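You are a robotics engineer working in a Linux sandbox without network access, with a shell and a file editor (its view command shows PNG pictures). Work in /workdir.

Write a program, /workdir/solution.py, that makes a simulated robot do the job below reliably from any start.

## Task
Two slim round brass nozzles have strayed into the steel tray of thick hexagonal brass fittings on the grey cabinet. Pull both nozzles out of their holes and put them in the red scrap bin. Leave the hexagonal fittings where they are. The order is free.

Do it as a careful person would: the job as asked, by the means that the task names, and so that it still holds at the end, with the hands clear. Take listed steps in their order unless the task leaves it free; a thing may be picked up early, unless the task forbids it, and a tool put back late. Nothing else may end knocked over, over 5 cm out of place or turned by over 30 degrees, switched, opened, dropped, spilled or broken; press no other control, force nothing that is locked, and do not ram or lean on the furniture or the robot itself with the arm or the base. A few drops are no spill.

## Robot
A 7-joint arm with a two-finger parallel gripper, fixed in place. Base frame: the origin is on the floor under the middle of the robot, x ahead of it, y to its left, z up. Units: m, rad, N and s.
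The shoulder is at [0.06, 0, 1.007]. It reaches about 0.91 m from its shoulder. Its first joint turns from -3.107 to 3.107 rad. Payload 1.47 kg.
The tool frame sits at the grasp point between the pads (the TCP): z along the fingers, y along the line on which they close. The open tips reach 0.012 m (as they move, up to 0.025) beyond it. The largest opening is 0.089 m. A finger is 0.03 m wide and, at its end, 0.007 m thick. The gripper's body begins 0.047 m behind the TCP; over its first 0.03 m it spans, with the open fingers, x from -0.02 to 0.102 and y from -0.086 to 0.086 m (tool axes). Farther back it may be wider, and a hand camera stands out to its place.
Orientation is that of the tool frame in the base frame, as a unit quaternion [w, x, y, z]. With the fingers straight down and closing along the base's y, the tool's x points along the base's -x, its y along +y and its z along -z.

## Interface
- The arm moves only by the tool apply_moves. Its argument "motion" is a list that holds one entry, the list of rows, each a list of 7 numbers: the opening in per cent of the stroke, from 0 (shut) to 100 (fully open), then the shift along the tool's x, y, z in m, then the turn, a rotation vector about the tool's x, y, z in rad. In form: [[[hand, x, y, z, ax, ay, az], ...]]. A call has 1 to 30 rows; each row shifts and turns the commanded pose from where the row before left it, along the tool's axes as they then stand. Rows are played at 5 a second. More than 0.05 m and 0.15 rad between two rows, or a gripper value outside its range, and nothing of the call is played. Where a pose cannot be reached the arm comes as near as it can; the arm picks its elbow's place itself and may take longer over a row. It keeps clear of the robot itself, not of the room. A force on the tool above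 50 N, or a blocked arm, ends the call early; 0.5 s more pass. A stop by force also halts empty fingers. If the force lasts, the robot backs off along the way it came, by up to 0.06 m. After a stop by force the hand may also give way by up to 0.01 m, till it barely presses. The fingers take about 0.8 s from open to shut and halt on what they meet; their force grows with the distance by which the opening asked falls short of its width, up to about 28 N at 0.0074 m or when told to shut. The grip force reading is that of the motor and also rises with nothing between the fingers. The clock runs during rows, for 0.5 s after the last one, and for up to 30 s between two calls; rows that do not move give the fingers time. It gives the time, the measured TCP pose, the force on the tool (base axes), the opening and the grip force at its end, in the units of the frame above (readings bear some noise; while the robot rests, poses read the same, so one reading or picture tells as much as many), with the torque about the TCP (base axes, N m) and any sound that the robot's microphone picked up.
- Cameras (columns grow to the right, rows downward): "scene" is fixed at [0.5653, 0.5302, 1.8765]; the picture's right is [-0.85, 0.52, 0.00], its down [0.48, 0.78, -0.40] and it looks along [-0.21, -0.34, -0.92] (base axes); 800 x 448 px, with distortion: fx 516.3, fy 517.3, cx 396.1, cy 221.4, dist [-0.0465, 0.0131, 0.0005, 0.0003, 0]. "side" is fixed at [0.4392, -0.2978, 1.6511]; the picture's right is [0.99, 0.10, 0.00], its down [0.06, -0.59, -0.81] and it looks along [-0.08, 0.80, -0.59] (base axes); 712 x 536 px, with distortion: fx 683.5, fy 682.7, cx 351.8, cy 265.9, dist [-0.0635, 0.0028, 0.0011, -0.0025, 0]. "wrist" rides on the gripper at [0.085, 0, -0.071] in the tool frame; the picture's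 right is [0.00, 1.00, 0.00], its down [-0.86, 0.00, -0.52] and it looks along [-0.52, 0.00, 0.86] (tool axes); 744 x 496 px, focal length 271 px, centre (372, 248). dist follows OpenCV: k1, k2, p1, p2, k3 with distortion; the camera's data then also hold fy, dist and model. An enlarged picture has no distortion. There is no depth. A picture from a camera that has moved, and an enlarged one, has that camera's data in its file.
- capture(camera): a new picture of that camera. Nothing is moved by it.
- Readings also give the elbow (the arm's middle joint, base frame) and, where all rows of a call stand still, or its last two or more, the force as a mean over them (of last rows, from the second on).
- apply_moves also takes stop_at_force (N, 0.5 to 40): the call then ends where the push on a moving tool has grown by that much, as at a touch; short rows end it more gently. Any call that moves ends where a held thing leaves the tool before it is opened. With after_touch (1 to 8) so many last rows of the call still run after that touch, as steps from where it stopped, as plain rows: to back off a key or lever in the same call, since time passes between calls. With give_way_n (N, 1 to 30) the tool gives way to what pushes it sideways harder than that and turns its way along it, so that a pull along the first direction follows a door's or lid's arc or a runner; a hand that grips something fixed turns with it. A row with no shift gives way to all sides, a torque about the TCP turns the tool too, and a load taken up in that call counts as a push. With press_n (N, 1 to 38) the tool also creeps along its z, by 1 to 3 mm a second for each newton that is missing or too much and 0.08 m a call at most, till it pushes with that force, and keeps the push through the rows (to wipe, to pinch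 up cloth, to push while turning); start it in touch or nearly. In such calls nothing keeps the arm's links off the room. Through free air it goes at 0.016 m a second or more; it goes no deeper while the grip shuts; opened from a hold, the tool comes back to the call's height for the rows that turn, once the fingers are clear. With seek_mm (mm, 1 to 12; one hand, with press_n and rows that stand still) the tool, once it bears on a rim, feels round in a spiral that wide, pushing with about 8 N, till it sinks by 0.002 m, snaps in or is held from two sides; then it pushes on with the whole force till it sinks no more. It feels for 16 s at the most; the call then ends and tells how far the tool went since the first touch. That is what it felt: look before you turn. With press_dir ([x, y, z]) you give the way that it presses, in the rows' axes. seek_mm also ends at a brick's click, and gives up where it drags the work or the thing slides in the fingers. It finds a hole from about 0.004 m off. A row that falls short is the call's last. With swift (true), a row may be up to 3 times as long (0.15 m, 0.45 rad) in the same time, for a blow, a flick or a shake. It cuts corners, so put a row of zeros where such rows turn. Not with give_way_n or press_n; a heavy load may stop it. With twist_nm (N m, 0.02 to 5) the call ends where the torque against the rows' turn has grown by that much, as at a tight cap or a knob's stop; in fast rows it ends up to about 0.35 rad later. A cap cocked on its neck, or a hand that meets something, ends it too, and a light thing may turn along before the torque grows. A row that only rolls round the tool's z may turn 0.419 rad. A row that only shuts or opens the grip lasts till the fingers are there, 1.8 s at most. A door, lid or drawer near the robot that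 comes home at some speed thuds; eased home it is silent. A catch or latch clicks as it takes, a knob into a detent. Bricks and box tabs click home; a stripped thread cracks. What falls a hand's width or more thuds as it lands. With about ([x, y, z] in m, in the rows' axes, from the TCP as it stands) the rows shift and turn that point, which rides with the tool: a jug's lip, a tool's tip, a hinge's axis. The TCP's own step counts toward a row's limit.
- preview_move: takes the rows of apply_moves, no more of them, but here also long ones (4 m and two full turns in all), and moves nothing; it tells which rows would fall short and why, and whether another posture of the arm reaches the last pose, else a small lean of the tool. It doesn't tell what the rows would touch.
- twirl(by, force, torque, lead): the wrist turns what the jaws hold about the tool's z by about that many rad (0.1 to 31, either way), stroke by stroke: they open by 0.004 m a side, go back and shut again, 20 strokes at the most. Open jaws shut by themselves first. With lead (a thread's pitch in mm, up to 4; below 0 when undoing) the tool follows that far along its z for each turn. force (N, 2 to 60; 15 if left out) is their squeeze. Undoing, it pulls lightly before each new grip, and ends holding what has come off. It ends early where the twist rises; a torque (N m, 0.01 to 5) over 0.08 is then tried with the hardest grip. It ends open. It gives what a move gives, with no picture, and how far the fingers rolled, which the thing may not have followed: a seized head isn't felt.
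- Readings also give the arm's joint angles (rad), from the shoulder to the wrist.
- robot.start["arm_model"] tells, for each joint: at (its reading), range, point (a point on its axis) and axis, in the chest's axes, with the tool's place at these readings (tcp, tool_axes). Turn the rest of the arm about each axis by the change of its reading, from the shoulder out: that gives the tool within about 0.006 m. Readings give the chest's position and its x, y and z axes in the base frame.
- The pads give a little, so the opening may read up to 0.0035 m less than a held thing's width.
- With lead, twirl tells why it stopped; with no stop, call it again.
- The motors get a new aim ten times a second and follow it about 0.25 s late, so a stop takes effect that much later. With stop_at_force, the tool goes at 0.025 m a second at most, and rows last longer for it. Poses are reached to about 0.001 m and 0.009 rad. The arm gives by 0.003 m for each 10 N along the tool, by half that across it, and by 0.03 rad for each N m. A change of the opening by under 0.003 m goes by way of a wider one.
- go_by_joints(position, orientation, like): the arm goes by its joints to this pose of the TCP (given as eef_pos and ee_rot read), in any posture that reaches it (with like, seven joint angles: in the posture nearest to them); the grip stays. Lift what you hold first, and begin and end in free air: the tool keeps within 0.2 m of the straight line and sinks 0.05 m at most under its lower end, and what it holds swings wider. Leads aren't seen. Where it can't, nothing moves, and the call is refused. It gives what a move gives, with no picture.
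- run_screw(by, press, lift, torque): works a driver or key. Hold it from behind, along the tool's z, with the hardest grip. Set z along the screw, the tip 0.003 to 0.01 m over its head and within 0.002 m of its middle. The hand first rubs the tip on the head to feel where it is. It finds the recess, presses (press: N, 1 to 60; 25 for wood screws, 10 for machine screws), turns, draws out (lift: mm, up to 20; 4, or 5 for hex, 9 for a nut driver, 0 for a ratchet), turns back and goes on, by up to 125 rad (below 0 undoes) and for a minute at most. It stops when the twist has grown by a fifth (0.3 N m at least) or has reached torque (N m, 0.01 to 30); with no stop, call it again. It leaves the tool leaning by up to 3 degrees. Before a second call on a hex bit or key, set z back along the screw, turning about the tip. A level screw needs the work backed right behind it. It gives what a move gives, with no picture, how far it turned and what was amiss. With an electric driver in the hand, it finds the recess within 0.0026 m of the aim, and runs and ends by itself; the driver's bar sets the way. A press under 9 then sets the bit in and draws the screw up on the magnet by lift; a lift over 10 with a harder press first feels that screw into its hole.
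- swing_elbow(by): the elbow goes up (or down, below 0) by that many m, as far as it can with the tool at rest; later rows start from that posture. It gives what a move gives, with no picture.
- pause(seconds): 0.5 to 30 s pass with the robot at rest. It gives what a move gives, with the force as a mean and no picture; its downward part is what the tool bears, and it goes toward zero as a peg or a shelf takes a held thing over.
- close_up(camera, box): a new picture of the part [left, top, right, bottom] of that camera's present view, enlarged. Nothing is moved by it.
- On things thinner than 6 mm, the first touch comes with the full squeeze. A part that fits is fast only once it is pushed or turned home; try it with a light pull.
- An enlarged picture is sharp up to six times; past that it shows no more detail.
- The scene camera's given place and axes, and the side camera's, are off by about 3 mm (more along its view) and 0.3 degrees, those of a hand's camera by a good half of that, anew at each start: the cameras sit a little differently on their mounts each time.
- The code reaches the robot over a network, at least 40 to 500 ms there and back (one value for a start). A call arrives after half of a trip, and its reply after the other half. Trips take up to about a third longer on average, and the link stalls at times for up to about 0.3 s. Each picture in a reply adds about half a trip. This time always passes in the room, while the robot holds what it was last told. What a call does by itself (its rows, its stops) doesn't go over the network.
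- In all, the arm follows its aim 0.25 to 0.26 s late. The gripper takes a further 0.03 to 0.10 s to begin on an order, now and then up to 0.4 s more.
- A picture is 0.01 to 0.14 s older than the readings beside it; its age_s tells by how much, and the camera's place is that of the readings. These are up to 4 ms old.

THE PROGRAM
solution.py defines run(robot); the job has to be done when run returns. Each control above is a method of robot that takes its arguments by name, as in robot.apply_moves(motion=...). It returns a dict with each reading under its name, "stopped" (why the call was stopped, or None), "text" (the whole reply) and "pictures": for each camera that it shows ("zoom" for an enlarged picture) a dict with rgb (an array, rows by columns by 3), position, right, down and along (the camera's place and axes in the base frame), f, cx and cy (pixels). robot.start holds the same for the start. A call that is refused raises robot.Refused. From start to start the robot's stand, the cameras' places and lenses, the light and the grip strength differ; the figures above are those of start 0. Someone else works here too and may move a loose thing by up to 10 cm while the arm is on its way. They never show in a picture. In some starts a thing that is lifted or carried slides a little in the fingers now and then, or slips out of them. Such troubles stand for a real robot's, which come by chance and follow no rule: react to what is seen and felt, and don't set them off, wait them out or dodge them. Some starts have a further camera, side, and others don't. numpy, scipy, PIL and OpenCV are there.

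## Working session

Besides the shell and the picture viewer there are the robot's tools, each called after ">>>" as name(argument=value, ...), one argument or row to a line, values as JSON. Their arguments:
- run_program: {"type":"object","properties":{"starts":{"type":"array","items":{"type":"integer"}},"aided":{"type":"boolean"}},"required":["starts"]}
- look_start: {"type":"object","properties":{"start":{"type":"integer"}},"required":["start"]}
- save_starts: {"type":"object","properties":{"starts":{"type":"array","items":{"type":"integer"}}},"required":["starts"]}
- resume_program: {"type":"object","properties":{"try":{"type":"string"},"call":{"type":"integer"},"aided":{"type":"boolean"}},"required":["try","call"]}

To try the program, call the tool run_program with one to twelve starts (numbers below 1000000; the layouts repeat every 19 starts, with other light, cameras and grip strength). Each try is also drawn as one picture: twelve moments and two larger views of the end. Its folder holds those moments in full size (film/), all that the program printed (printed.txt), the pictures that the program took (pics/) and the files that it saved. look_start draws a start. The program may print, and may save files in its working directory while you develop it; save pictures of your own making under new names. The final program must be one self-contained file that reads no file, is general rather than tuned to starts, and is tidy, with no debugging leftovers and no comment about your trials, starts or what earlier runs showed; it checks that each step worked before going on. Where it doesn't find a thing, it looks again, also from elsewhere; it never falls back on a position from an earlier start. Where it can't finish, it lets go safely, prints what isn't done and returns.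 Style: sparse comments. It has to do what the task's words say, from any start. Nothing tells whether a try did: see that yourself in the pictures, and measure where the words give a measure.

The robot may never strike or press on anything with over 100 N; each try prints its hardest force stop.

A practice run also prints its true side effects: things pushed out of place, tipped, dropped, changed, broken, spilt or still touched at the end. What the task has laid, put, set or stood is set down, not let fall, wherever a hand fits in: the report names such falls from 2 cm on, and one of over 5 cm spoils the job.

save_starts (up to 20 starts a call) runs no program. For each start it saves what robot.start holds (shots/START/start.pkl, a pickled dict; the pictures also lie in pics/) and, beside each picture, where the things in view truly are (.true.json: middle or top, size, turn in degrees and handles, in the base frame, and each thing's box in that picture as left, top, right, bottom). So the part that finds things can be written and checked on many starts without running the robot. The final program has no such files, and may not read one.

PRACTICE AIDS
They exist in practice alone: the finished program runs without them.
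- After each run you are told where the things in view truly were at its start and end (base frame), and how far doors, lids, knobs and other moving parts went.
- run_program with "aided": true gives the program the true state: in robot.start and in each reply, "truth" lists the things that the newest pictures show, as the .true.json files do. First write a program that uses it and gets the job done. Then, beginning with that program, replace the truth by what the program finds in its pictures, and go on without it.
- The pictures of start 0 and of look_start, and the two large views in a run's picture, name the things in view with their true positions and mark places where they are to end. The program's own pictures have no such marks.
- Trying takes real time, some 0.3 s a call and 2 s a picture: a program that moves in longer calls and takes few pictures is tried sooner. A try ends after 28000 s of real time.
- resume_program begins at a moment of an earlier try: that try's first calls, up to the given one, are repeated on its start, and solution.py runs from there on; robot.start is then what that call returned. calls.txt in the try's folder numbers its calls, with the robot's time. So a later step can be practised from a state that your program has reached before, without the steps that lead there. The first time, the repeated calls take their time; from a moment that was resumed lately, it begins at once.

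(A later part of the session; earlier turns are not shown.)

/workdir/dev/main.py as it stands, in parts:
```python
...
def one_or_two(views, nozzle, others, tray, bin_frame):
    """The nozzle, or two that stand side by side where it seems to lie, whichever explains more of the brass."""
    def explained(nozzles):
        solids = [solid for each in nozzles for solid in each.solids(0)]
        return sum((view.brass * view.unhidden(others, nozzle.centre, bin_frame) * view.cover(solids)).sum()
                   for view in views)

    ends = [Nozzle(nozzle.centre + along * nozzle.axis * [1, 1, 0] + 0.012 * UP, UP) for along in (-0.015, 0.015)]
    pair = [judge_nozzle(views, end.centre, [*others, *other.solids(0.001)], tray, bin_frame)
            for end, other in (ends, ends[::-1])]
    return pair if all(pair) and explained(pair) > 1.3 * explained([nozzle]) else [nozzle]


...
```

```bash
cd /workdir; sed -i 's/explained(pair) > 1.3 \* explained/explained(pair) > 1.2 * explained/' dev/main.py; awk 'length>120' dev/main.py | wc -l; cp dev/main.py dev/main_v9.py; sed -n 1,470p dev/main.py
```

```text
0
"""Pull the two round nozzles out of the tray of hexagonal fittings and set them down in the red bin."""
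from contextlib import suppress
from dataclasses import dataclass, replace
from functools import lru_cache
from itertools import islice, product

import cv2
import numpy as np
from numpy.lib.stride_tricks import sliding_window_view
from scipy.ndimage import map_coordinates
from scipy.spatial import cKDTree
from scipy.spatial.transform import Rotation as Rot

UP = np.array([0.0, 0.0, 1.0])
WANTED = 2

# The nozzle's radius along its axis, from the threaded foot to the barbed head.
RING_AT = np.linspace(-0.025, 0.025, 26)
RING_RADIUS = np.interp(
    RING_AT,
    [-0.025, -0.012, -0.0115, -0.0025, 0.0005, 0.015, 0.0155, 0.02, 0.025],
    [0.0083, 0.0083, 0.011, 0.011, 0.0067, 0.0067, 0.008, 0.008, 0.006])

# Where it can be gripped (place along the axis, half width), and where it balances.
HEAD, COLLAR, FOOT, BALANCE = (0.018, 0.008), (-0.007, 0.011), (-0.019, 0.0083), -0.005

# A fitting in its hole, as cylinders (radius, bottom, top) over the tray's plate.
FITTING_SHAPE = ((0.015, 0.0, 0.013), (0.008, 0.013, 0.038))

PITCH, ROWS, COLUMNS, HOLE_RADIUS = 0.037, 12, 7, 0.0105
HOLES = np.array([[PITCH * (i - (ROWS - 1) / 2), PITCH * (j - (COLUMNS - 1) / 2), 0.0]
                  for i in range(ROWS) for j in range(COLUMNS)])
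TRAY_INSIDE, TRAY_OUTSIDE, RIM_HEIGHT = (0.228, 0.148), (0.24, 0.16), 0.033

# Half length and half width of the bin; its low wall is at -x.
BIN_FOOT, BIN_TOP, BIN_HEIGHT, BIN_LOW_WALL, BIN_FLOOR = (0.105, 0.069), (0.1175, 0.074), 0.125, 0.063, 0.004

STROKE, FINGER_WIDTH, FINGER_THICKNESS, TIP_OPEN, PAD_LENGTH = 0.089, 0.03, 0.007, 0.012, 0.037
CAMERA, CAMERA_TILT = np.array([0.085, 0.0, -0.071]), np.radians(31)
WRIST_BACK, WRIST_OFFSET, WRIST_REACH = 0.247, 0.076, 0.628
UPRIGHT_ARM = (-0.37, 0.0, 1.43, 0.0, 2.08)
GATE_AT, GATE_LANE = -0.367, 0.114
LOOK_HEIGHT, TRAVEL_HEIGHT, DRAW_HEIGHT = 0.235, 0.2, 0.007
LOOK_SHIFTS = [(0, 0, 0), (0.04, -0.03, 0), (-0.04, 0.02, 0), (0.08, 0, 0)]
MAX_ROUNDS = 20


def unit(v):
    return v / np.maximum(np.linalg.norm(v, axis=-1, keepdims=True), 1e-9)


def ramp(x, low, high):
    return np.clip((x - low) / (high - low), 0, 1)


def wrapped(turn):
    return (turn + np.pi) % (2 * np.pi) - np.pi


def angle(first, second):
    return (first.inv() * second).magnitude()


def climb(score, seeds, spread, keep=3, rounds=12, brood=40):
    """Maximise a batched score by random search with a shrinking spread round the best seeds."""
    rng = np.random.default_rng(0)
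    seeds = np.asarray(seeds, float)
    points = seeds[np.argsort(-score(seeds))[:keep]]
    for k in range(rounds):
        steps = rng.normal(size=(brood // 2, len(spread))) * spread * 0.78 ** k
        trials = points[:, None] + np.vstack([steps, -steps])
        ranks = np.argsort(-score(trials.reshape(-1, len(spread))).reshape(len(points), -1))
        points = np.take_along_axis(trials, ranks[:, :brood // 10, None], 1).mean(1)
    values = score(points)
    return points[values.argmax()], values.max()


class Frame:
    """A level frame given by its origin and heading."""

    def __init__(self, x, y, z, yaw):
        self.origin, self.yaw = np.array([x, y, z]), yaw
        c, s = np.cos(yaw), np.sin(yaw)
        self.axes = np.array([[c, -s, 0], [s, c, 0], [0, 0, 1]])

    def world(self, local):
        return np.asarray(local) @ self.axes.T + self.origin

    def local(self, world):
        return (np.asarray(world) - self.origin) @ self.axes


def colour_gains(rgb):
    """Channel gains that take a camera's colour cast out, so that the workshop's greys are slightly blue."""
    light = np.log(cv2.blur(rgb.astype(np.float32), (3, 3)) + 20).reshape(-1, 3)
    tint = light - light[:, 1:2]
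    grey = (abs(tint).max(1) < 0.2) & (light[:, 1] > np.log(80)) & (light.max(1) < np.log(260))
    if grey.sum() < 1000:
        return np.ones(3, np.float32)
    return np.exp(1.15 * (np.array([-0.07, 0, 0.1]) - np.median(tint[grey], axis=0))).astype(np.float32)


class View:
    """A picture as maps of evidence for brass and for red: +1 yes, -1 no, near 0 in glare or darkness."""

    def __init__(self, picture, gains=None):
        self.eye = np.array(picture["position"], float)
        self.axes = np.array([picture["right"], picture["down"], picture["along"]], float)
        self.focal = np.array([picture["f"], picture.get("fy", picture["f"])], float)
        self.centre = np.array([picture["cx"], picture["cy"]], float) - 0.5
        rgb = np.asarray(picture["rgb"], np.float32)
        if picture.get("dist") is not None:
            lens = np.array([[self.focal[0], 0, self.centre[0]], [0, self.focal[1], self.centre[1]], [0, 0, 1]])
            rgb = cv2.undistort(rgb, lens, np.array(picture["dist"], float))
        self.gains = colour_gains(rgb) if gains is None else gains
        rgb = cv2.GaussianBlur(rgb, (0, 0), 0.6) * self.gains
        r, g, b = rgb.transpose(2, 0, 1)
        self.value = rgb.max(2)
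        lit = ramp(self.value, 55, 85)
        red = ramp((r + 20) / (g + 20), 1.2, 1.45) * ramp((g + 20) / (b + 20), 1.25, 1.1)
        brass = ramp(r - b, 6, 24) * ramp(0.93 * g - b, -5, 7)
        glare = ramp(r, 205, 230) * ramp(g, 205, 230)
        self.brass = lit * (brass - (1 - brass) * (1 - 0.85 * glare))
        self.red = red - (1 - red) * (0.2 + 0.8 * lit)
        self.gold = ramp(np.minimum(r - b, 1.5 * (g - b)) / (self.value + 20), 0.08, 0.35)
        self.hand, self.tool = np.zeros(r.shape, np.uint8), None

    def project(self, points):
        p = (np.asarray(points) - self.eye) @ self.axes.T
        return p[..., :2] / np.maximum(p[..., 2:], 1e-3) * self.focal + self.centre

    def on_level(self, pixel, z):
        ray = np.append((np.asarray(pixel) - self.centre) / self.focal, 1) @ self.axes
        return self.eye + ray * (z - self.eye[2]) / ray[2]

    def sample(self, image, points):
        pixels = self.project(points)
        return map_coordinates(image, [pixels[..., 1], pixels[..., 0]], order=1)

    def cover(self, solids):
        """Mask of what some convex solids, each given by its corners, hide."""
        mask = np.zeros(self.red.shape, np.uint8)
        for corners in solids:
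            pixels = np.clip(self.project(corners), -5000, 5000)
            cv2.fillConvexPoly(mask, cv2.convexHull((pixels * 16).astype(np.int32)), 1, shift=4)
        return mask

    def unhidden(self, solids, spot, bin_frame):
        """Mask of where neither the hand, the solids nor a bin wall in front of the spot is in the way."""
        walls = []
        for face in bin_frame.world(bin_faces()[1:]):
            normal = np.cross(face[1] - face[0], face[2] - face[0])
            if (self.eye - face[0]) @ normal * ((spot - face[0]) @ normal) < 0:
                walls.append(face)
        return np.float32(1 - (self.hand | self.cover(solids) | cv2.dilate(self.cover(walls), np.ones((3, 3)))))


def mount_error(views):
    """How far the hand camera sits from its stated place (tool axes), judged by the outline of the open fingers."""
    edges, normals = [], []
    inner, outer, half, tip = STROKE / 2, STROKE / 2 + FINGER_THICKNESS, FINGER_WIDTH / 2, TIP_OPEN
    for side, t in product((-1, 1), np.linspace(0.15, 0.85, 6)):
        edges += [(half, side * (inner + t * FINGER_THICKNESS), tip), (half * (2 * t - 1), side * inner, tip),
                  (-half, side * inner, tip - 0.025 * t), (half, side * outer, tip - 0.012 * t)]
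        normals += [(0.86, 0, 0.52), (0, -side, 0), (0, -side, 0), (0, side, 0)]
    images = [cv2.GaussianBlur(ramp(view.value, 55, 130), (0, 0), 1.0) for view in views]

    def score(errors):
        total = 0
        for view, image in zip(views, images):
            position, rotation = view.tool
            for sign in (-1, 1):
                points = np.add(edges, sign * 0.0006 * np.array(normals)) - errors[:, None]
                total = total + sign * view.sample(image, position + points @ rotation.as_matrix().T).mean(1)
        return total / len(views)

    error, contrast = climb(score, list(product(np.linspace(-0.008, 0.008, 17), repeat=3)), [0.0006] * 3)
    return error if contrast > 0.2 else np.zeros(3)


def blobs(mask):
    """(area, centre) of each patch of a mask, the largest first."""
    _, _, stats, centres = cv2.connectedComponentsWithStats(mask.astype(np.uint8))
    return sorted(zip(stats[1:, cv2.CC_STAT_AREA], centres[1:]), key=lambda blob: -blob[0])


def bin_faces():
    def corner(sx, sy, z):
        half = np.add(BIN_FOOT, np.subtract(BIN_TOP, BIN_FOOT) * z / BIN_HEIGHT)
        return sx * half[0], sy * half[1], z

    def wall(a, b, height):
        return [corner(*a, 0), corner(*b, 0), corner(*b, height), corner(*a, height)]

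    return np.array([[corner(sx, sy, 0) for sx, sy in product((-1, 1), repeat=2)],
                     wall((-1, -1), (-1, 1), BIN_LOW_WALL), wall((1, -1), (1, 1), BIN_HEIGHT),
                     wall((-1, -1), (1, -1), BIN_HEIGHT), wall((-1, 1), (1, 1), BIN_HEIGHT)])


def find_bin(views, level, level_slack):
    """Frame of the bin's foot from its red outline, or None. It stands at about the given level."""
    faces = bin_faces()

    def overlaps(poses):
        result = []
        for pose in poses:
            masks = [view.cover(Frame(*pose).world(faces)) for view in views]
            result.append([(cv2.mean(view.red, mask)[0], cv2.countNonZero(mask)) for view, mask in zip(views, masks)])
        return np.array(result)

    patches = [blobs(view.red > 0.3)[:1] for view in views]
    weights = np.array([1 / max(found[0][0], 500) if found else 0 for found in patches])
    seeds = [[*view.on_level(centre, level + BIN_HEIGHT / 2)[:2], level, yaw]
             for view, found in zip(views, patches) for _, centre in found
             for yaw in np.radians(range(0, 360, 15))]
    if not seeds:
        return None

    def score(poses):
        return overlaps(poses).prod(2) @ weights

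    pose, _ = climb(score, seeds, [0.012, 0.012, level_slack, 0.1], keep=4, rounds=7, brood=20)
    turned = pose + [0, 0, 0, np.pi]
    pose, _ = climb(score, [pose, turned], [0.005, 0.005, level_slack / 2, 0.03], keep=2, brood=30)
    return Frame(*pose) if overlaps([pose])[0, :, 0].max() > 0.8 else None


def find_tray(views, bin_frame):
    """Frame of the middle of the tray's plate from its grid of holes and parts, or None."""
    cell, reach = PITCH / 20, 220
    grid = np.dstack([*np.mgrid[-reach:reach + 1, -reach:reach + 1] * cell, np.zeros((2 * reach + 1,) * 2)])
    ring = np.exp(-((np.hypot(*np.mgrid[-10:11, -10:11]) * cell - HOLE_RADIUS) / 0.002) ** 2)
    ring = (ring - ring.mean()) / (ring - ring.mean()).clip(0).sum()
    holes, parts, seen = 0, 0, 0.01
    for view in views:
        visible = 1 - (view.hand | view.cover(bin_frame.world(bin_faces()))).astype(np.float32)
        plate, tops = bin_frame.world(grid), bin_frame.world(grid + 0.03 * UP)
        edges = ramp(np.hypot(*np.gradient(view.sample(np.log(view.value + 20), plate))), 0, 0.12)
        brass = cv2.blur(view.sample(view.brass.clip(0) * visible, tops), (7, 7))
        weight = view.sample(visible, plate)
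        holes = holes + cv2.filter2D(edges, -1, ring) * weight * (brass < 0.1)
        parts = parts + ramp(brass, 0.1, 0.4) * weight
        seen = seen + cv2.blur(weight, (7, 7))
    holes, parts = holes / np.maximum(seen, 1), parts / np.maximum(seen, 1)

    def lookup(image, points):
        return map_coordinates(image, np.moveaxis(points[..., :2] / cell + reach, -1, 0), order=1)

    def sites(rows, columns):
        return np.dstack([*np.mgrid[-rows:rows + 1, -columns:columns + 1] * PITCH,
                          np.zeros((2 * rows + 1, 2 * columns + 1))])

    def score(poses):
        points = np.array([Frame(x, y, 0, yaw).world(sites(6, 6)) for x, y, yaw in poses])
        return (lookup(holes, points).clip(0) ** 2).sum((1, 2))

    phases = np.linspace(-PITCH / 2, PITCH / 2, 12, endpoint=False)
    (x, y, yaw), _ = climb(score, list(product(phases, phases, np.radians(range(-30, 31, 2)))), [0.0015, 0.0015, 0.015])
    lattice = Frame(x, y, 0, yaw).world(sites(ROWS, ROWS))
    on_tray = np.maximum(ramp(lookup(holes, lattice), 0.15, 0.35), lookup(parts, lattice))
    on_tray[lookup(seen, lattice) < 0.5] = 0.3
    on_tray[(abs(lattice[..., :2]) < BIN_FOOT).all(2)] = 1
    counts = sliding_window_view(on_tray, (ROWS, COLUMNS)).mean((2, 3))
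    i, j = np.unravel_index(counts.argmax(), counts.shape)
    middle = lattice[i:i + ROWS, j:j + COLUMNS].mean((0, 1))
    return Frame(*bin_frame.world(middle), bin_frame.yaw + yaw) if counts.max() > 0.5 else None


def fitting_solids(feet, margin):
    angles = np.linspace(0, 2 * np.pi, 16, endpoint=False)
    circle = np.column_stack([np.cos(angles), np.sin(angles), 0 * angles])
    return [np.vstack([foot + (radius + margin) * circle + z * UP for z in (bottom, top + margin)])
            for foot in feet for radius, bottom, top in FITTING_SHAPE]


def holes_without_fitting(views, tray, bin_frame):
    """Holes that are seen to be empty or to hold a part that ends within a hexagon's width."""
    feet = tray.world(HOLES)
    empty = (abs(bin_frame.local(feet)[:, :2]) < BIN_FOOT).all(1)
    slim, looks = 0, 1e-3
    for view in views:
        visible = 1 - (view.hand | view.cover(bin_frame.world(bin_faces()))).astype(np.float32)
        facing = np.arctan2(*(view.eye - feet)[:, 1::-1].T)[:, None] + np.linspace(-1.5, 1.5, 19)
        inner, outer = (feet[:, None] + np.dstack([r * np.cos(facing), r * np.sin(facing), 0 * facing + z])
                        for r, z in ((0.0095, 0.011), (0.013, 0.0)))
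        seen = np.minimum(view.sample(visible, inner), view.sample(visible, outer)).min(1) > 0.99
        empty |= seen & (view.sample(view.gold, inner).mean(1) < 0.03) & (view.sample(view.brass, inner).mean(1) < -0.5)
        slim = slim + seen * (view.sample(view.gold, inner) - view.sample(view.gold, outer)).mean(1)
        looks = looks + seen
    return empty | (slim / looks > 0.7)


class Nozzle:
    """A nozzle's middle and the direction from its foot to its head."""

    def __init__(self, centre, axis):
        self.centre, self.axis, self.fit = np.array(centre), unit(np.array(axis)), 0.0

    @property
    def surface(self):
        return self.rings(0).reshape(-1, 3)

    def relative_to(self, position, rotation):
        return Nozzle(rotation.inv().apply(self.centre - position), rotation.inv().apply(self.axis))

    def rings(self, margin):
        side = unit(np.cross(self.axis, [0.6, 0.64, 0.48]))
        circle = Rot.from_rotvec(np.outer(np.linspace(0, 2 * np.pi, 16), self.axis)).apply(side)
        middles = self.centre + np.multiply.outer(RING_AT * (1 + margin / 0.025), self.axis)
        return middles[:, None] + np.multiply.outer(RING_RADIUS + margin, circle)

    def solids(self, margin):
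        rings = self.rings(margin)
        return np.concatenate([rings[:-1], rings[1:]], axis=1)


def outline_overlap(view, image, poses, level):
    """Sum of an evidence map over the nozzle's outline (m2), and the outline's area, for rows of middle and axis."""
    centres, axes = poses[:, :3], unit(poses[:, 3:])
    depth = np.linalg.norm(centres - view.eye, axis=1, keepdims=True)
    sight = (centres - view.eye) / depth
    cos = (axes * sight).sum(1, keepdims=True)
    along = unit(axes - cos * sight + 1e-6 * view.axes[0])
    across = np.cross(sight, along)
    scale = 1 / (1 + RING_AT * cos / depth)
    exposed = centres[:, 2:] + RING_AT * axes[:, 2:] > level - 0.002
    middle, major = RING_AT * np.sqrt((1 - cos ** 2).clip(0)) * scale, RING_RADIUS * scale * exposed
    minor = np.hypot(major * cos, 0.0013)
    low, high = (middle - minor).min(1, keepdims=True), (middle + minor).max(1, keepdims=True)
    t = low + (high - low) * (np.arange(24) + 0.5) / 24
    off_ring = (t[..., None] - middle[:, None]) / minor[:, None]
    half = np.sqrt((major[:, None] ** 2 * (1 - off_ring ** 2)).max(2).clip(0))
    w = half[..., None] * (np.arange(10) - 4.5) / 5
    points = (centres[:, None] + t[..., None] * along[:, None])[:, :, None] + w[..., None] * across[:, None, None]
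    area = 2 * half * (high - low) / 24
    return (view.sample(image, points).mean(2) * area).sum(1), area.sum(1)


def fit_nozzle(views, images, spot, level, holes):
    """The nozzle near a spot that best explains the brass maps, resting on a level that has some holes."""
    images = [cv2.GaussianBlur(image, (0, 0), 0.0009 * view.focal[0] / np.linalg.norm(spot - view.eye))
              for view, image in zip(views, images)]

    def score(poses):
        axes = unit(poses[:, 3:])
        rise = axes[:, 2:]
        bottoms = poses[:, 2:3] + RING_AT * rise - RING_RADIUS * np.sqrt((1 - rise ** 2).clip(0))
        lowest = poses[:, :2] + RING_AT[bottoms.argmin(1), None] * axes[:, :2]
        off_hole = np.linalg.norm(lowest[:, None] - holes[:, :2], axis=2).min(1, initial=1)
        may_sink = 0.001 + (0.003 + 0.008 * abs(rise[:, 0]) ** 3) * ramp(off_hole, 0.011, 0.004)
        height = bottoms.min(1) - level
        overlap = np.mean([outline_overlap(view, image, poses, level)[0] for view, image in zip(views, images)], 0)
        return overlap - 0.03 * (-height - may_sink).clip(0) - 0.003 * height.clip(0) + 4e-6 * rise[:, 0]

    attitudes = [(UP, 0.013), (UP, 0.025), (-UP, 0.013), (-UP, 0.025)]
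    attitudes += [([np.cos(a), np.sin(a), rise], 0.01 + 0.01 * abs(rise))
                  for a in np.radians(range(0, 360, 30)) for rise in (-1, 0, 1)]
    seeds = []
    for axis, height in attitudes:
        offsets = np.linspace(-0.018, 0.018, 9 if axis[0] == axis[1] == 0 else 6)
        trials = np.array([[spot[0] + dx, spot[1] + dy, level + height, *unit(np.array(axis))]
                           for dx, dy in product(offsets, repeat=2)])
        seeds.append(trials[score(trials).argmax()])
    pose, _ = climb(score, seeds, [0.003] * 3 + [0.15] * 3, keep=10, rounds=8, brood=30)
    axis = unit(pose[3:])
    either_way = [np.r_[pose[:3], axis], np.r_[pose[:3], -axis]]
    pose, _ = climb(score, either_way, [0.0015] * 3 + [0.09] * 3, keep=2, brood=60)
    return Nozzle(pose[:3], pose[3:])


def in_bin(point, bin_frame):
    return bool((abs(bin_frame.local(point)[:2]) < BIN_FOOT).all())


def agreement(nozzle, views, masks, level):
    """For each view, the brass evidence within the nozzle's outline and the share of that outline in sight."""
    pose = np.r_[nozzle.centre, nozzle.axis][None]
    return np.array([[np.divide(*outline_overlap(view, image, pose, level))[0] for image in (view.brass * mask, mask)]
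                     for view, mask in zip(views, masks)]).T


def judge_nozzle(views, spot, others, tray, bin_frame):
    """Fit a nozzle near a spot, leaving aside what the other solids hide. None if the fit is poor."""
    binned = in_bin(spot, bin_frame)
    level, holes = tray.origin[2] + BIN_FLOOR * binned, tray.world(HOLES[:0] if binned else HOLES)
    masks = [view.unhidden(others, spot, bin_frame) for view in views]
    usable = [(view, mask) for view, mask in zip(views, masks)
              if view.sample(cv2.blur(mask, (21, 21)), [spot])[0] > 0.1]
    if not usable:
        return None
    views, masks = zip(*usable)
    nozzle = fit_nozzle(views, [view.brass * mask for view, mask in usable], spot, level, holes)
    brass, shown = agreement(nozzle, views, masks, level)
    nozzle.fit = brass.sum() / (shown.sum() + 0.2)
    return nozzle if nozzle.fit > 0.4 and shown.max() > 0.4 else None


def one_or_two(views, nozzle, others, tray, bin_frame):
    """The nozzle, or two that stand side by side where it seems to lie, whichever explains more of the brass."""
    def explained(nozzles):
        solids = [solid for each in nozzles for solid in each.solids(0)]
        return sum((view.brass * view.unhidden(others, nozzle.centre, bin_frame) * view.cover(solids)).sum()
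                   for view in views)

    ends = [Nozzle(nozzle.centre + along * nozzle.axis * [1, 1, 0] + 0.012 * UP, UP) for along in (-0.015, 0.015)]
    pair = [judge_nozzle(views, end.centre, [*others, *other.solids(0.001)], tray, bin_frame)
            for end, other in (ends, ends[::-1])]
    return pair if all(pair) and explained(pair) > 1.2 * explained([nozzle]) else [nozzle]


def find_nozzles(views, tray, bin_frame, fittings):
    """Nozzles in any attitude: the brass on and round the tray that the fittings do not account for."""
    region = [tray.world([[sx * (TRAY_OUTSIDE[0] + 0.03), sy * (TRAY_OUTSIDE[1] + 0.03), z]
                          for sx, sy, z in product((-1, 1), (-1, 1), (0, 0.04))])]
    solids = fitting_solids(fittings, 0.002)
    left = [(view.brass > 0.5) * view.cover(region) * (1 - view.cover(solids)) for view in views]
    left = [cv2.morphologyEx(mask, cv2.MORPH_OPEN, np.ones((3, 3))) for mask in left]
    nozzles = []
    for _ in range(WANTED + 4):
        patches = [(area * ((view.eye[2] - tray.origin[2]) / view.focal[0]) ** 2, k, centre)
                   for k, view in enumerate(views) for area, centre in blobs(left[k])[:1]]
        area, k, centre = max(patches, key=lambda patch: patch[0], default=(0, 0, 0))
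        if area < 1.2e-4:
            break
        spot = views[k].on_level(centre, tray.origin[2] + 0.015)
        others = solids + [solid for nozzle in nozzles for solid in nozzle.solids(0.001)]
        nozzle = judge_nozzle(views, spot, others, tray, bin_frame)
        if nozzle and (in_bin(nozzle.centre, bin_frame) or (abs(tray.local(nozzle.centre)[:2]) < TRAY_INSIDE).all()):
            nozzles.append(nozzle)
        for view, mask in zip(views, left):
            mask *= 1 - view.cover(nozzle.solids(0.003) if nozzle else fitting_solids([spot - 0.015 * UP], 0.01))
    if len(nozzles) == 1:
        return one_or_two(views, nozzles[0], solids, tray, bin_frame)
    return sorted(nozzles, key=lambda nozzle: -nozzle.fit)[:WANTED]


def tip_depth(opening):
    """How far the fingertips reach beyond the TCP; they swing on 55 mm links."""
    return TIP_OPEN - 0.042 + np.sqrt(0.055 ** 2 - (opening / 2 - 0.009) ** 2)


def hand_boxes(opening):
    """The hand as boxes (x0, x1, y0, y1, z0, z1) in tool axes: the two fingers' six pieces come first."""
    w, tip, x = opening / 2, tip_depth(opening), FINGER_WIDTH / 2
    jaw = [(-x, x, w, w + FINGER_THICKNESS, tip - 0.016, tip), (-x, x, w, w + 0.011, tip - 0.038, tip - 0.016),
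           (-x, x, w, w + 0.02, tip - 0.052, tip - 0.038), (-x, x, 0.01, w + 0.036, tip - 0.07, tip - 0.052),
           (-x, x, 0.03, w + 0.045, -0.09, tip - 0.07)]
    jaws = [box for x0, x1, y0, y1, z0, z1 in jaw for box in ((x0, x1, y0, y1, z0, z1), (x0, x1, -y1, -y0, z0, z1))]
    return jaws + [(-0.022, 0.022, -0.052, 0.052, -0.077, -0.047), (-0.038, 0.038, -0.052, 0.052, -0.15, -0.077),
                   (-0.055, -0.03, -0.02, 0.02, -0.115, -0.075), (0.06, 0.102, -0.02, 0.02, -0.105, -0.052),
                   (0.03, 0.102, -0.02, 0.02, -0.15, -0.105)]


def box_surface(box, spacing):
    ticks = [np.linspace(low, high, int(np.ceil((high - low) / spacing)) + 1) for low, high in np.reshape(box, (3, 2))]
    points = np.array(list(product(*ticks)))
    return points[(np.repeat(points, 2, axis=1) == box).any(1)]


@lru_cache(maxsize=None)
def hand_points(opening):
    """Points on the hand, and round the space that its pads sweep as they close."""
    x, w, tip = FINGER_WIDTH / 2, opening / 2, tip_depth(opening)
    boxes = [(-x, x, -w, w, tip - PAD_LENGTH, tip), *hand_boxes(opening)]
    return np.vstack([box_surface(box, 0.005 if k < 5 else 0.012) for k, box in enumerate(boxes)])


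def facing(yaw, tilt):
    """The tool pointing down with its x along a heading, and its fingers swung forward by tilt."""
    return Rot.from_euler("z", yaw) * Rot.from_euler("y", -tilt) * Rot.from_euler("x", np.pi)
```

```bash
cd /workdir; sed -n 470,860p dev/main.py
```

```text
    return Rot.from_euler("z", yaw) * Rot.from_euler("y", -tilt) * Rot.from_euler("x", np.pi)


def steps(start, end, length):
    """Evenly spaced poses from one pose to another, both included."""
    shift, turn = end[0] - start[0], (start[1].inv() * end[1]).as_rotvec()
    count = int(np.ceil(max(1, np.linalg.norm(shift) / length, np.linalg.norm(turn) / 0.13)))
    return [(start[0] + t * shift, start[1] * Rot.from_rotvec(t * turn)) for t in np.linspace(0, 1, count + 1)]


def wrist_joints(position, rotation, shoulder):
    """Where the last joint and the wrist's middle are, with the wrist swung toward the shoulder."""
    z = rotation.apply(UP)
    last = position - WRIST_BACK * z
    toward = shoulder - last
    return last, last + WRIST_OFFSET * unit(toward - (toward @ z) * z)


def in_reach(position, rotation, shoulder):
    return np.linalg.norm(wrist_joints(position, rotation, shoulder)[1] - shoulder) < WRIST_REACH


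class Workspace:
    """What the hand has to keep clear of as it works at a spot, and where the arm can go."""

    def __init__(self, tray, bin_frame, fittings, nozzles, shoulder, spot):
        self.tray, self.shoulder, self.boxes = tray, shoulder, []
        for a, b, c, d in bin_frame.world(bin_faces()[1:]):
            # The walls are thickened on their far side, so that none passes between the points of the hand.
            middle, along, upward = (a + b + c + d) / 4, unit(b - a), unit(c + d - a - b)
            inward = np.cross(along, upward) * np.sign(np.cross(along, upward) @ (bin_frame.origin - middle))
            middle += inward * (-0.006 if in_bin(spot, bin_frame) else 0.006)
            self.boxes.append((middle, np.column_stack([along, upward, inward]),
                               [np.linalg.norm(c - d) / 2, np.linalg.norm(c + d - a - b) / 4, 0.008]))
        (x, y), (x0, y0), (x1, y1) = BIN_TOP, TRAY_INSIDE, TRAY_OUTSIDE
        self.add_box(bin_frame, (x - 0.016, -y, BIN_HEIGHT - 0.025), (x, y, BIN_HEIGHT))
        for s in (-1, 1):
            self.add_box(bin_frame, (-x, s * (y - 0.011), BIN_LOW_WALL), (0.006 - x, s * y, BIN_HEIGHT))
            self.add_box(tray, (-x1, s * y0, 0), (x1, s * y1, RIM_HEIGHT))
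            self.add_box(tray, (s * x0, -y1, 0), (s * x1, y1, RIM_HEIGHT))
        self.centres, self.axes, self.halves = map(np.array, zip(*self.boxes))
        self.fittings, self.nozzles = cKDTree(fittings[:, :2]), nozzles
        self.bare = np.array([hole for hole in tray.world(HOLES)
                              if not in_bin(hole, bin_frame) and self.fittings.query(hole[:2])[0] > PITCH / 2])
        self.clearing = self.bare.mean(0) if len(self.bare) else tray.origin

    def add_box(self, frame, corner, opposite):
        middle = np.add(corner, opposite) / 2
        self.boxes.append((frame.world(middle), frame.axes, abs(corner - middle)))

    def gap(self, points):
        """Distance of each point from the things on the tray, up to 2 cm."""
        flat = points.reshape(-1, 3)
        x, y, z = np.moveaxis(abs((flat - self.centres[:, None]) @ self.axes) - self.halves[:, None], 2, 0)
        gaps = [np.sqrt(np.maximum(x, 0) ** 2 + np.maximum(y, 0) ** 2 + np.maximum(z, 0) ** 2).min(0)]
        radial = self.fittings.query(flat[:, :2], distance_upper_bound=0.04)[0]
        height = flat[:, 2] - self.tray.origin[2]
        gaps += [np.maximum(radial - radius, height - top) for radius, _, top in FITTING_SHAPE]
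        for nozzle in self.nozzles:
            along = ((flat - nozzle.centre) @ nozzle.axis).clip(-0.02, 0.02)
            gaps.append(np.linalg.norm(flat - nozzle.centre - np.outer(along, nozzle.axis), axis=1) - 0.011)
        return np.minimum(np.min(gaps, 0), 0.02).reshape(points.shape[:-1])

    def roominess(self, spots):
        """How much room the fingers and the hand have round each of some spots on the plate."""
        around = [(x * size, y * size, z) for size, z in ((0.015, 0.012), (0.03, 0.02), (0.06, 0.1))
                  for x, y in product(np.linspace(-1, 1, 5), repeat=2)]
        room = self.gap(spots[:, None] * [1, 1, 0] + self.tray.origin[2] * UP + around).mean(1)
        return room - 0.01 * np.linalg.norm(spots - self.shoulder, axis=1)

    def stray(self, position, rotation):
        """How far the forearm swings toward the posts that flank the way in, beyond its usual lane."""
        shoulder, wrist = self.tray.local([self.shoulder, wrist_joints(position, rotation, self.shoulder)[1]])
        return abs(np.interp(GATE_AT, [shoulder[0], wrist[0]], [shoulder[1], wrist[1]])) - GATE_LANE

    def reachable(self, position, rotation):
        """Whether the wrist is within reach, and the arm and the hand stay in the lane that leads to the tray."""
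        parts = [*wrist_joints(position, rotation, self.shoulder), position + rotation.apply(CAMERA)]
        x, y, _ = self.tray.local(parts).T
        lane = TRAY_OUTSIDE[1] - 0.005 + np.array([0.3, 0.3, 2.0]) * (x + TRAY_OUTSIDE[0] + 0.06).clip(0)
        in_lane = (abs(y) < lane).all() and self.stray(position, rotation) < 0.008
        return in_lane and in_reach(position, rotation, self.shoulder)

    def path_gap(self, path, points, enough):
        """Least gap of tool-fixed points along a path of poses; the search ends once it is below enough."""
        if not all(self.reachable(*pose) for pose in path):
            return 0
        least = 0.02
        for start, end in zip(path, path[1:]):
            for position, rotation in steps(start, end, 0.012)[:-1]:
                placed = position + rotation.apply(points)
                placed = placed[placed[:, 2] < self.tray.origin[2] + BIN_HEIGHT + 0.01]
                least = self.gap(placed).min(initial=least)
                if least < enough:
                    return least
        return least


@dataclass
class Contact:
    """A way to take hold of a nozzle: to lift it out or, with shifts, only to move it aside."""
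    merit: float
    room: float
    position: np.ndarray
    rotation: Rot
    opening: float = 0.0
    width: float = 0.0
    shifts: list = None
    path: list = None

    def score(self, gap):
        gap = min(gap, self.room)
        return self.merit + 1.2 * ramp(gap, 0.0, 0.004) + 0.3 * ramp(gap, 0.004, 0.0075)

    def likeness(self, other):
        if (self.opening > 0) != (other.opening > 0):
            return 0
        same_pose = abs(self.position - other.position).max() < 0.012 and angle(self.rotation, other.rotation) < 0.3
        same_stroke = not self.opening and unit(self.shifts[0]) @ unit(other.shifts[0]) > 0.9
        return int(same_pose) + int(same_stroke)


def attitudes(nozzle, space):
    """Tool attitudes that reach the nozzle, each with a cost for straying from the usual one."""
    usual = facing(space.tray.yaw, CAMERA_TILT).as_matrix()
    for lean in product((-10, 0, 6, 12, 21, 31, 40), (-30, -21, -14, -7, 0, 7, 14, 21, 30)):
        z = space.tray.axes @ unit(np.r_[np.tan(np.radians(lean)), -1])
        square = unit(np.cross(z, nozzle.axis + 1e-6 * usual[:, 0]))
        for y in Rot.from_rotvec(np.outer(np.radians(range(0, 360, 15)), z)).apply(square):
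            x = np.cross(y, z)
            rotation, turn = Rot.from_matrix(np.column_stack([x, y, z])), np.arccos(np.clip(x @ usual[:, 0], -1, 1))
            if turn < 2.04 and space.reachable(nozzle.centre - 0.02 * z, rotation):
                stray = max(space.stray(nozzle.centre, rotation), 0)
                yield rotation, 0.15 * turn + 0.3 * np.linalg.norm(z - usual[:, 2]) + 25 * stray


def tip_corner(axes, opening):
    """How far the fingertips' lowest corner lies under the point between them."""
    return FINGER_WIDTH / 2 * abs(axes[2, 0]) + (opening / 2 + FINGER_THICKNESS) * abs(axes[2, 1])


def grips(nozzle, rotation, cost, floor):
    """Grips across the nozzle, in one attitude, that seat it well on the pads."""
    axes, edge = rotation.as_matrix(), FINGER_WIDTH / 2
    axis = nozzle.axis @ axes
    skew = abs(axis[1])
    if skew > 0.27:
        return
    cost += 1.2 * skew + 0.5 * abs(axes[2, 1])
    for (seat, half), slack in product((HEAD, COLLAR, FOOT), (0.012, 0.007, 0.004)):
        opening, tip = 2 * (half + slack), tip_depth(2 * half)
        spots = np.array([(x, 0, tip - depth) for x in (-0.01, -0.0075, -0.004, 0, 0.004, 0.0075, 0.01)
                          for depth in (0.0015, 0.003, 0.005, 0.007, 0.011, 0.016)])
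        wider = RING_RADIUS > half + 0.001
        chords = np.outer(np.sqrt(RING_RADIUS[wider] ** 2 - half ** 2), unit(np.cross(axis, [0, 1, 0])))
        bulges = np.vstack([np.outer(RING_AT[wider] - seat, axis) + t * chords for t in np.linspace(-1, 1, 9)])
        x, _, z = (spots[:, None] + bulges).T
        fouled = ((abs(x) < edge + 0.002) & (abs(z - tip + PAD_LENGTH / 2) < PAD_LENGTH / 2 + 0.002)).any(0)
        margin = np.minimum(edge - abs(spots[:, 0]), tip - spots[:, 2] + 0.004 * abs(axis[2])) * ~fouled
        positions = nozzle.centre + seat * nozzle.axis - spots @ axes.T
        height = positions[:, 2] + tip * axes[2, 2] - tip_corner(axes, opening) - floor
        merit = ramp(margin, 0, 0.007) + 0.25 * ramp(margin, 0.007, 0.015) + 0.3 * ramp(height, 0.001, 0.003) - cost
        merit -= (14 + 26 * abs(nozzle.axis[2])) * abs(seat - BALANCE)
        for k in np.flatnonzero((margin > 0.002) & (height > 0.001)):
            yield Contact(merit[k], slack - 0.015 * skew, positions[k], rotation, opening, 2 * half)


def pinches(nozzle, rotation, cost, floor, shifts):
    """Holds in one attitude, askew or by the very tips, that are just good enough to draw the nozzle aside."""
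    axes, edge = rotation.as_matrix(), FINGER_WIDTH / 2
    x, y, z = ((nozzle.surface - nozzle.centre) @ axes).T
    for middle, slack in product(np.linspace(-0.025, 0.025, 11), (0.006, 0.003)):
        near, on_pad = abs(x - middle) < edge + 0.002, abs(x - middle) < edge - 0.003
        if on_pad.mean() < 0.25:
            continue
        opening = np.ceil((np.ptp(y[near]) / 2 + slack) / 0.002) * 0.004
        between = nozzle.centre + axes @ [middle, (y[near].min() + y[near].max()) / 2, 0]
        depth = min((floor + 0.001 + tip_corner(axes, opening) - between[2]) / axes[2, 2], z[on_pad].max())
        reached = on_pad & (z < depth)
        missed = np.ptp(y[on_pad]) - np.ptp(y[reached]) if reached.any() else 1
        if missed < 0.0015:
            merit, width = -0.2 - cost - 400 * missed - 15 * abs(middle), np.ptp(y[on_pad])
            position = between + axes[:, 2] * (depth - tip_depth(width))
            yield Contact(merit, slack, position, rotation, opening, width, shifts)


def strokes(nozzle, rotation, cost, ways):
    """Places in one attitude for the shut fingertips to press on the nozzle and drag or roll it aside."""
    axes, face, surface = rotation.as_matrix(), np.array([FINGER_WIDTH / 2, FINGER_THICKNESS]), nozzle.surface
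    touch = surface[(surface @ axes[:, 2]).argmin()]
    side = np.cross(UP, nozzle.axis)
    for way, spot in product(ways, product(np.linspace(-0.012, 0.012, 5), (-0.004, 0, 0.004))):
        # Across its axis the nozzle rolls at half the fingers' speed, and so runs off their ends.
        lag = 0.5 * (way @ side) * side
        drift = (lag @ axes)[:2]
        length = min(((face + np.sign(drift) * spot - 0.001) / (abs(drift) + 1e-6)).min(), 0.025)
        travel = length * np.linalg.norm(way - lag)
        if travel > 0.003:
            merit = 7 * np.sqrt(travel) - 1.6 - cost + 2 * min(axes[:, 2] @ way, 0) - 0.4 * abs(way @ nozzle.axis)
            yield Contact(merit, 0.004, touch - axes @ [*spot, tip_depth(0)], rotation, shifts=[length * way])


def shifts_to_room(nozzle, space):
    """Short shifts, a little above the plate, that take the nozzle to where there is more room; the best first."""
    lift = DRAW_HEIGHT + max(space.tray.origin[2] - nozzle.surface[:, 2].min(), 0)
    shifts = np.array([[length * np.cos(a), length * np.sin(a), lift]
                       for length in (0.04, 0.028, 0.018) for a in np.radians(range(0, 360, 20))])
    swept = np.array([nozzle.surface[::3] + shifts[:, None] * [t, t, 1] for t in (0.25, 0.5, 1)])
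    clear = space.gap(swept).min((0, 2)).clip(None, 0.002)
    room = space.roominess(nozzle.centre + shifts) + 3 * (clear - clear.max())
    gain = room - space.roominess(nozzle.centre[None])
    return [shifts[k] for k in np.argsort(-gain) if gain[k] > 0.4 * gain.max()]


def stroke_ways(nozzle, space, shifts):
    """The way in which the nozzle rolls toward the open plate, and others, unlike each other, from the shifts."""
    side = unit(np.cross(UP, nozzle.axis))
    ways = [side * np.sign(side @ (space.clearing - nozzle.centre))]
    for way in unit(np.reshape(shifts, (-1, 3)) * [1, 1, 0]):
        if all(way @ other < 0.8 for other in ways):
            ways.append(way)
    return ways[:3]


def ways_out(position, rotation, out, space):
    """Paths from a grip to the travel height, each with a cost for carrying the nozzle away from the bare plate."""
    z, lifted, height = rotation.apply(UP), position + 0.025 * out, space.tray.origin[2] + TRAVEL_HEIGHT
    usual = facing(space.tray.yaw, CAMERA_TILT).apply(UP)
    eased = Rot.from_rotvec(unit(np.cross(z, usual)) * np.arccos(np.clip(z @ usual, -1, 1))) * rotation
    for way in (UP, unit(2 * UP - z), -z):
        ends = (np.r_[space.clearing[:2], height], 0), (lifted + way * (height - lifted[2]) / way[2], 0.1)
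        for (top, cost), attitude in product(ends, (rotation, eased)):
            beyond = (abs(space.tray.local(top)[:2]) - TRAY_INSIDE + 0.02).max()
            yield ([(position, rotation), (lifted, rotation), (lifted + 0.025 * way, rotation), (top, attitude)],
                   cost + 0.6 * ramp(beyond, 0, 0.04))


def with_path(option, out, space, bar):
    """The option with its best clear path and its final merit, or None if that does not exceed the bar."""
    points, seat = hand_points(option.opening), (option.position, option.rotation)
    for part in (points[::37], points[::5], points):
        option.room = min(option.room, space.gap(option.position + option.rotation.apply(part)).min())
        if option.room < 0.001 or option.score(1) <= bar:
            return None
    if option.shifts is not None:
        clear = (shift for shift in option.shifts
                 if space.path_gap([(option.position + shift, option.rotation), seat], points, 0.001) >= 0.001)
        option.shifts = list(islice(clear, 1))
        if not option.shifts:
            return None
    best = None
    for path, cost in ways_out(*seat, out, space):
        if option.score(1) - cost > bar + 0.02:
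            gap = space.path_gap(path, points, 0.001)
            if gap >= 0.001 and option.score(gap) - cost > bar:
                bar = option.score(gap) - cost
                best = replace(option, merit=bar, path=path)
    return best


def plan_contacts(nozzle, space, tried):
    """The best few ways to take hold of a nozzle: grips, and only for want of a good one, pinches and strokes."""
    floor, rise = space.tray.origin[2], nozzle.axis[2]
    out = nozzle.axis * np.sign(rise) if nozzle.centre[2] - 0.025 * abs(rise) < floor - 0.002 else UP
    stances, shifts, best = list(attitudes(nozzle, space)), shifts_to_room(nozzle, space), []
    for kind, detail in ((grips, [floor]), (pinches, [floor, shifts]), (strokes, [stroke_ways(nozzle, space, shifts)])):
        options = [option for stance in stances for option in kind(nozzle, *stance, *detail)]
        for option in options:
            option.merit -= 0.5 * sum(map(option.likeness, tried))
        for option in sorted(options, key=lambda option: -option.score(1)):
            bar = best[2].merit if len(best) > 2 else -np.inf
            if option.score(1) <= bar:
                break
            found = with_path(option, out, space, bar)
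            if found:
                best = sorted(best + [found], key=lambda contact: -contact.merit)
        if best and best[0].merit > 1:
            break
    return best


def plan_set_down(held, opening, space, spots, rotations, floor):
    """The way up from the roomiest of some places and attitudes for the held nozzle (tool axes), or None."""
    load = np.vstack(held.solids(0.001)[::2])
    points = np.vstack([hand_points(opening), load])
    best, least, top = None, 0, space.tray.origin[2] + TRAVEL_HEIGHT
    for rotation, spot in product(rotations, spots):
        position = spot - rotation.apply(held.centre)
        position[2] = floor - rotation.apply(points)[:, 2].min()
        path = [(position, rotation), (np.r_[position[:2], top], rotation)]
        gap = space.path_gap(path, points, 0.002)
        apart = min([0.05] + [np.linalg.norm((spot - other.centre)[:2]) for other in space.nozzles])
        room = min(gap, 0.008) + 0.15 * apart
        if gap > 0.002 and room > least:
            least, best = room + 0.001, path
    return best


class Setback(Exception):
    """A step went wrong in a way that a fresh look and another attempt may mend."""


class Arm:
    def __init__(self, robot):
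        self.robot, self.state, self.opening = robot, robot.start, STROKE
        self.shoulder = np.add(robot.start["chest position"], robot.start["arm_model"]["point"][0])
        self.gains, self.mount = None, np.zeros(3)

    @property
    def position(self):
        return np.array(self.state["eef_pos"])

    @property
    def rotation(self):
        return Rot.from_quat(np.roll(self.state["ee_rot"], -1))

    @property
    def pose(self):
        return self.position, self.rotation

    @property
    def force(self):
        return np.linalg.norm(self.state["force"])

    def rows(self, poses):
        return [[100 * self.opening / STROKE, *rotation.inv().apply(goal - position).tolist(),
                 *(rotation.inv() * attitude).as_rotvec().tolist()]
                for (position, rotation), (goal, attitude) in zip(poses, poses[1:])]

    def move(self, goal, rotation=None, step=0.03, tolerance=0.004, touch=None):
        """Go straight to a pose. With touch (N), end at a contact; returns whether there was one."""
        rotation = self.rotation if rotation is None else rotation
        guard = {"stop_at_force": touch} if touch else {}
        for _ in range(5):
            rows = self.rows(steps(self.pose, (goal, rotation), step))
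            self.state = self.robot.apply_moves(motion=[rows[:30]], **guard)
            stopped = self.state["stopped"] and "left the tool" not in self.state["stopped"]
            if touch and (stopped or self.force > touch + 2):
                return True
            if stopped or self.force > 15:
                raise Setback("the arm met something")
            if np.linalg.norm(goal - self.position) < tolerance and angle(self.rotation, rotation) < 0.03:
                return False
        if np.linalg.norm(goal - self.position) > 0.01:
            raise Setback("the arm fell short of its goal")
        return False

    def pose_at(self, joints):
        """The tool's pose at some joint angles, by the arm's model."""
        model = self.robot.start["arm_model"]
        position, rotation = np.array(model["tcp"]), Rot.from_matrix(np.transpose(model["tool_axes"]))
        for point, axis, change in list(zip(model["point"], model["axis"], joints - model["at"]))[::-1]:
            turn = Rot.from_rotvec(np.multiply(axis, change))
            position, rotation = point + turn.apply(position - point), turn * rotation
        return position + self.state["chest position"], rotation

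    def unwind(self, yaw):
        """Bring the elbow in line with the hand and the tool to a yaw, in short hops that keep the hand in place."""
        def bearing(position):
            return np.arctan2(*(position - self.shoulder)[1::-1])

        start, place = np.array(self.state["joint angles"]), self.position
        goal = np.r_[bearing(place), UPRIGHT_ARM, wrapped(bearing(place) - yaw)]
        hops = int(abs(goal - start)[[0, 2]].max() / 0.4) + 1
        for joints in np.linspace(start, goal, hops + 1)[1:]:
            position, rotation = self.pose_at(joints)
            turn, x = wrapped(goal[0] - bearing(position)), rotation.apply([1, 0, 0])
            orientation = np.roll(facing(np.arctan2(x[1], x[0]) + turn, 0).as_quat(), 1)
            joints[0] += turn
            with suppress(self.robot.Refused):
                self.state = self.robot.go_by_joints(position=place.tolist(), orientation=orientation.tolist(),
                                                     like=joints.tolist())
            if self.state["stopped"]:
                break
        if self.state["stopped"] or self.wound():
            raise Setback("the arm did not get into its working posture")

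    def wound(self):
        return abs(self.state["joint angles"][2]) > 0.6

    def can_follow(self, path):
        return "fall short" not in self.robot.preview_move(motion=[self.rows([self.pose, *path])])["text"]

    def grip(self, opening):
        self.opening = opening
        self.state = self.robot.apply_moves(motion=[[[100 * opening / STROKE, 0, 0, 0, 0, 0, 0]] * 2])

    def rub(self, shift, force):
        """Move sideways while pressing down."""
        rows = self.rows(steps(self.pose, (self.position + shift, self.rotation), 0.002))
        self.state = self.robot.apply_moves(motion=[rows[:30]], press_n=force,
```

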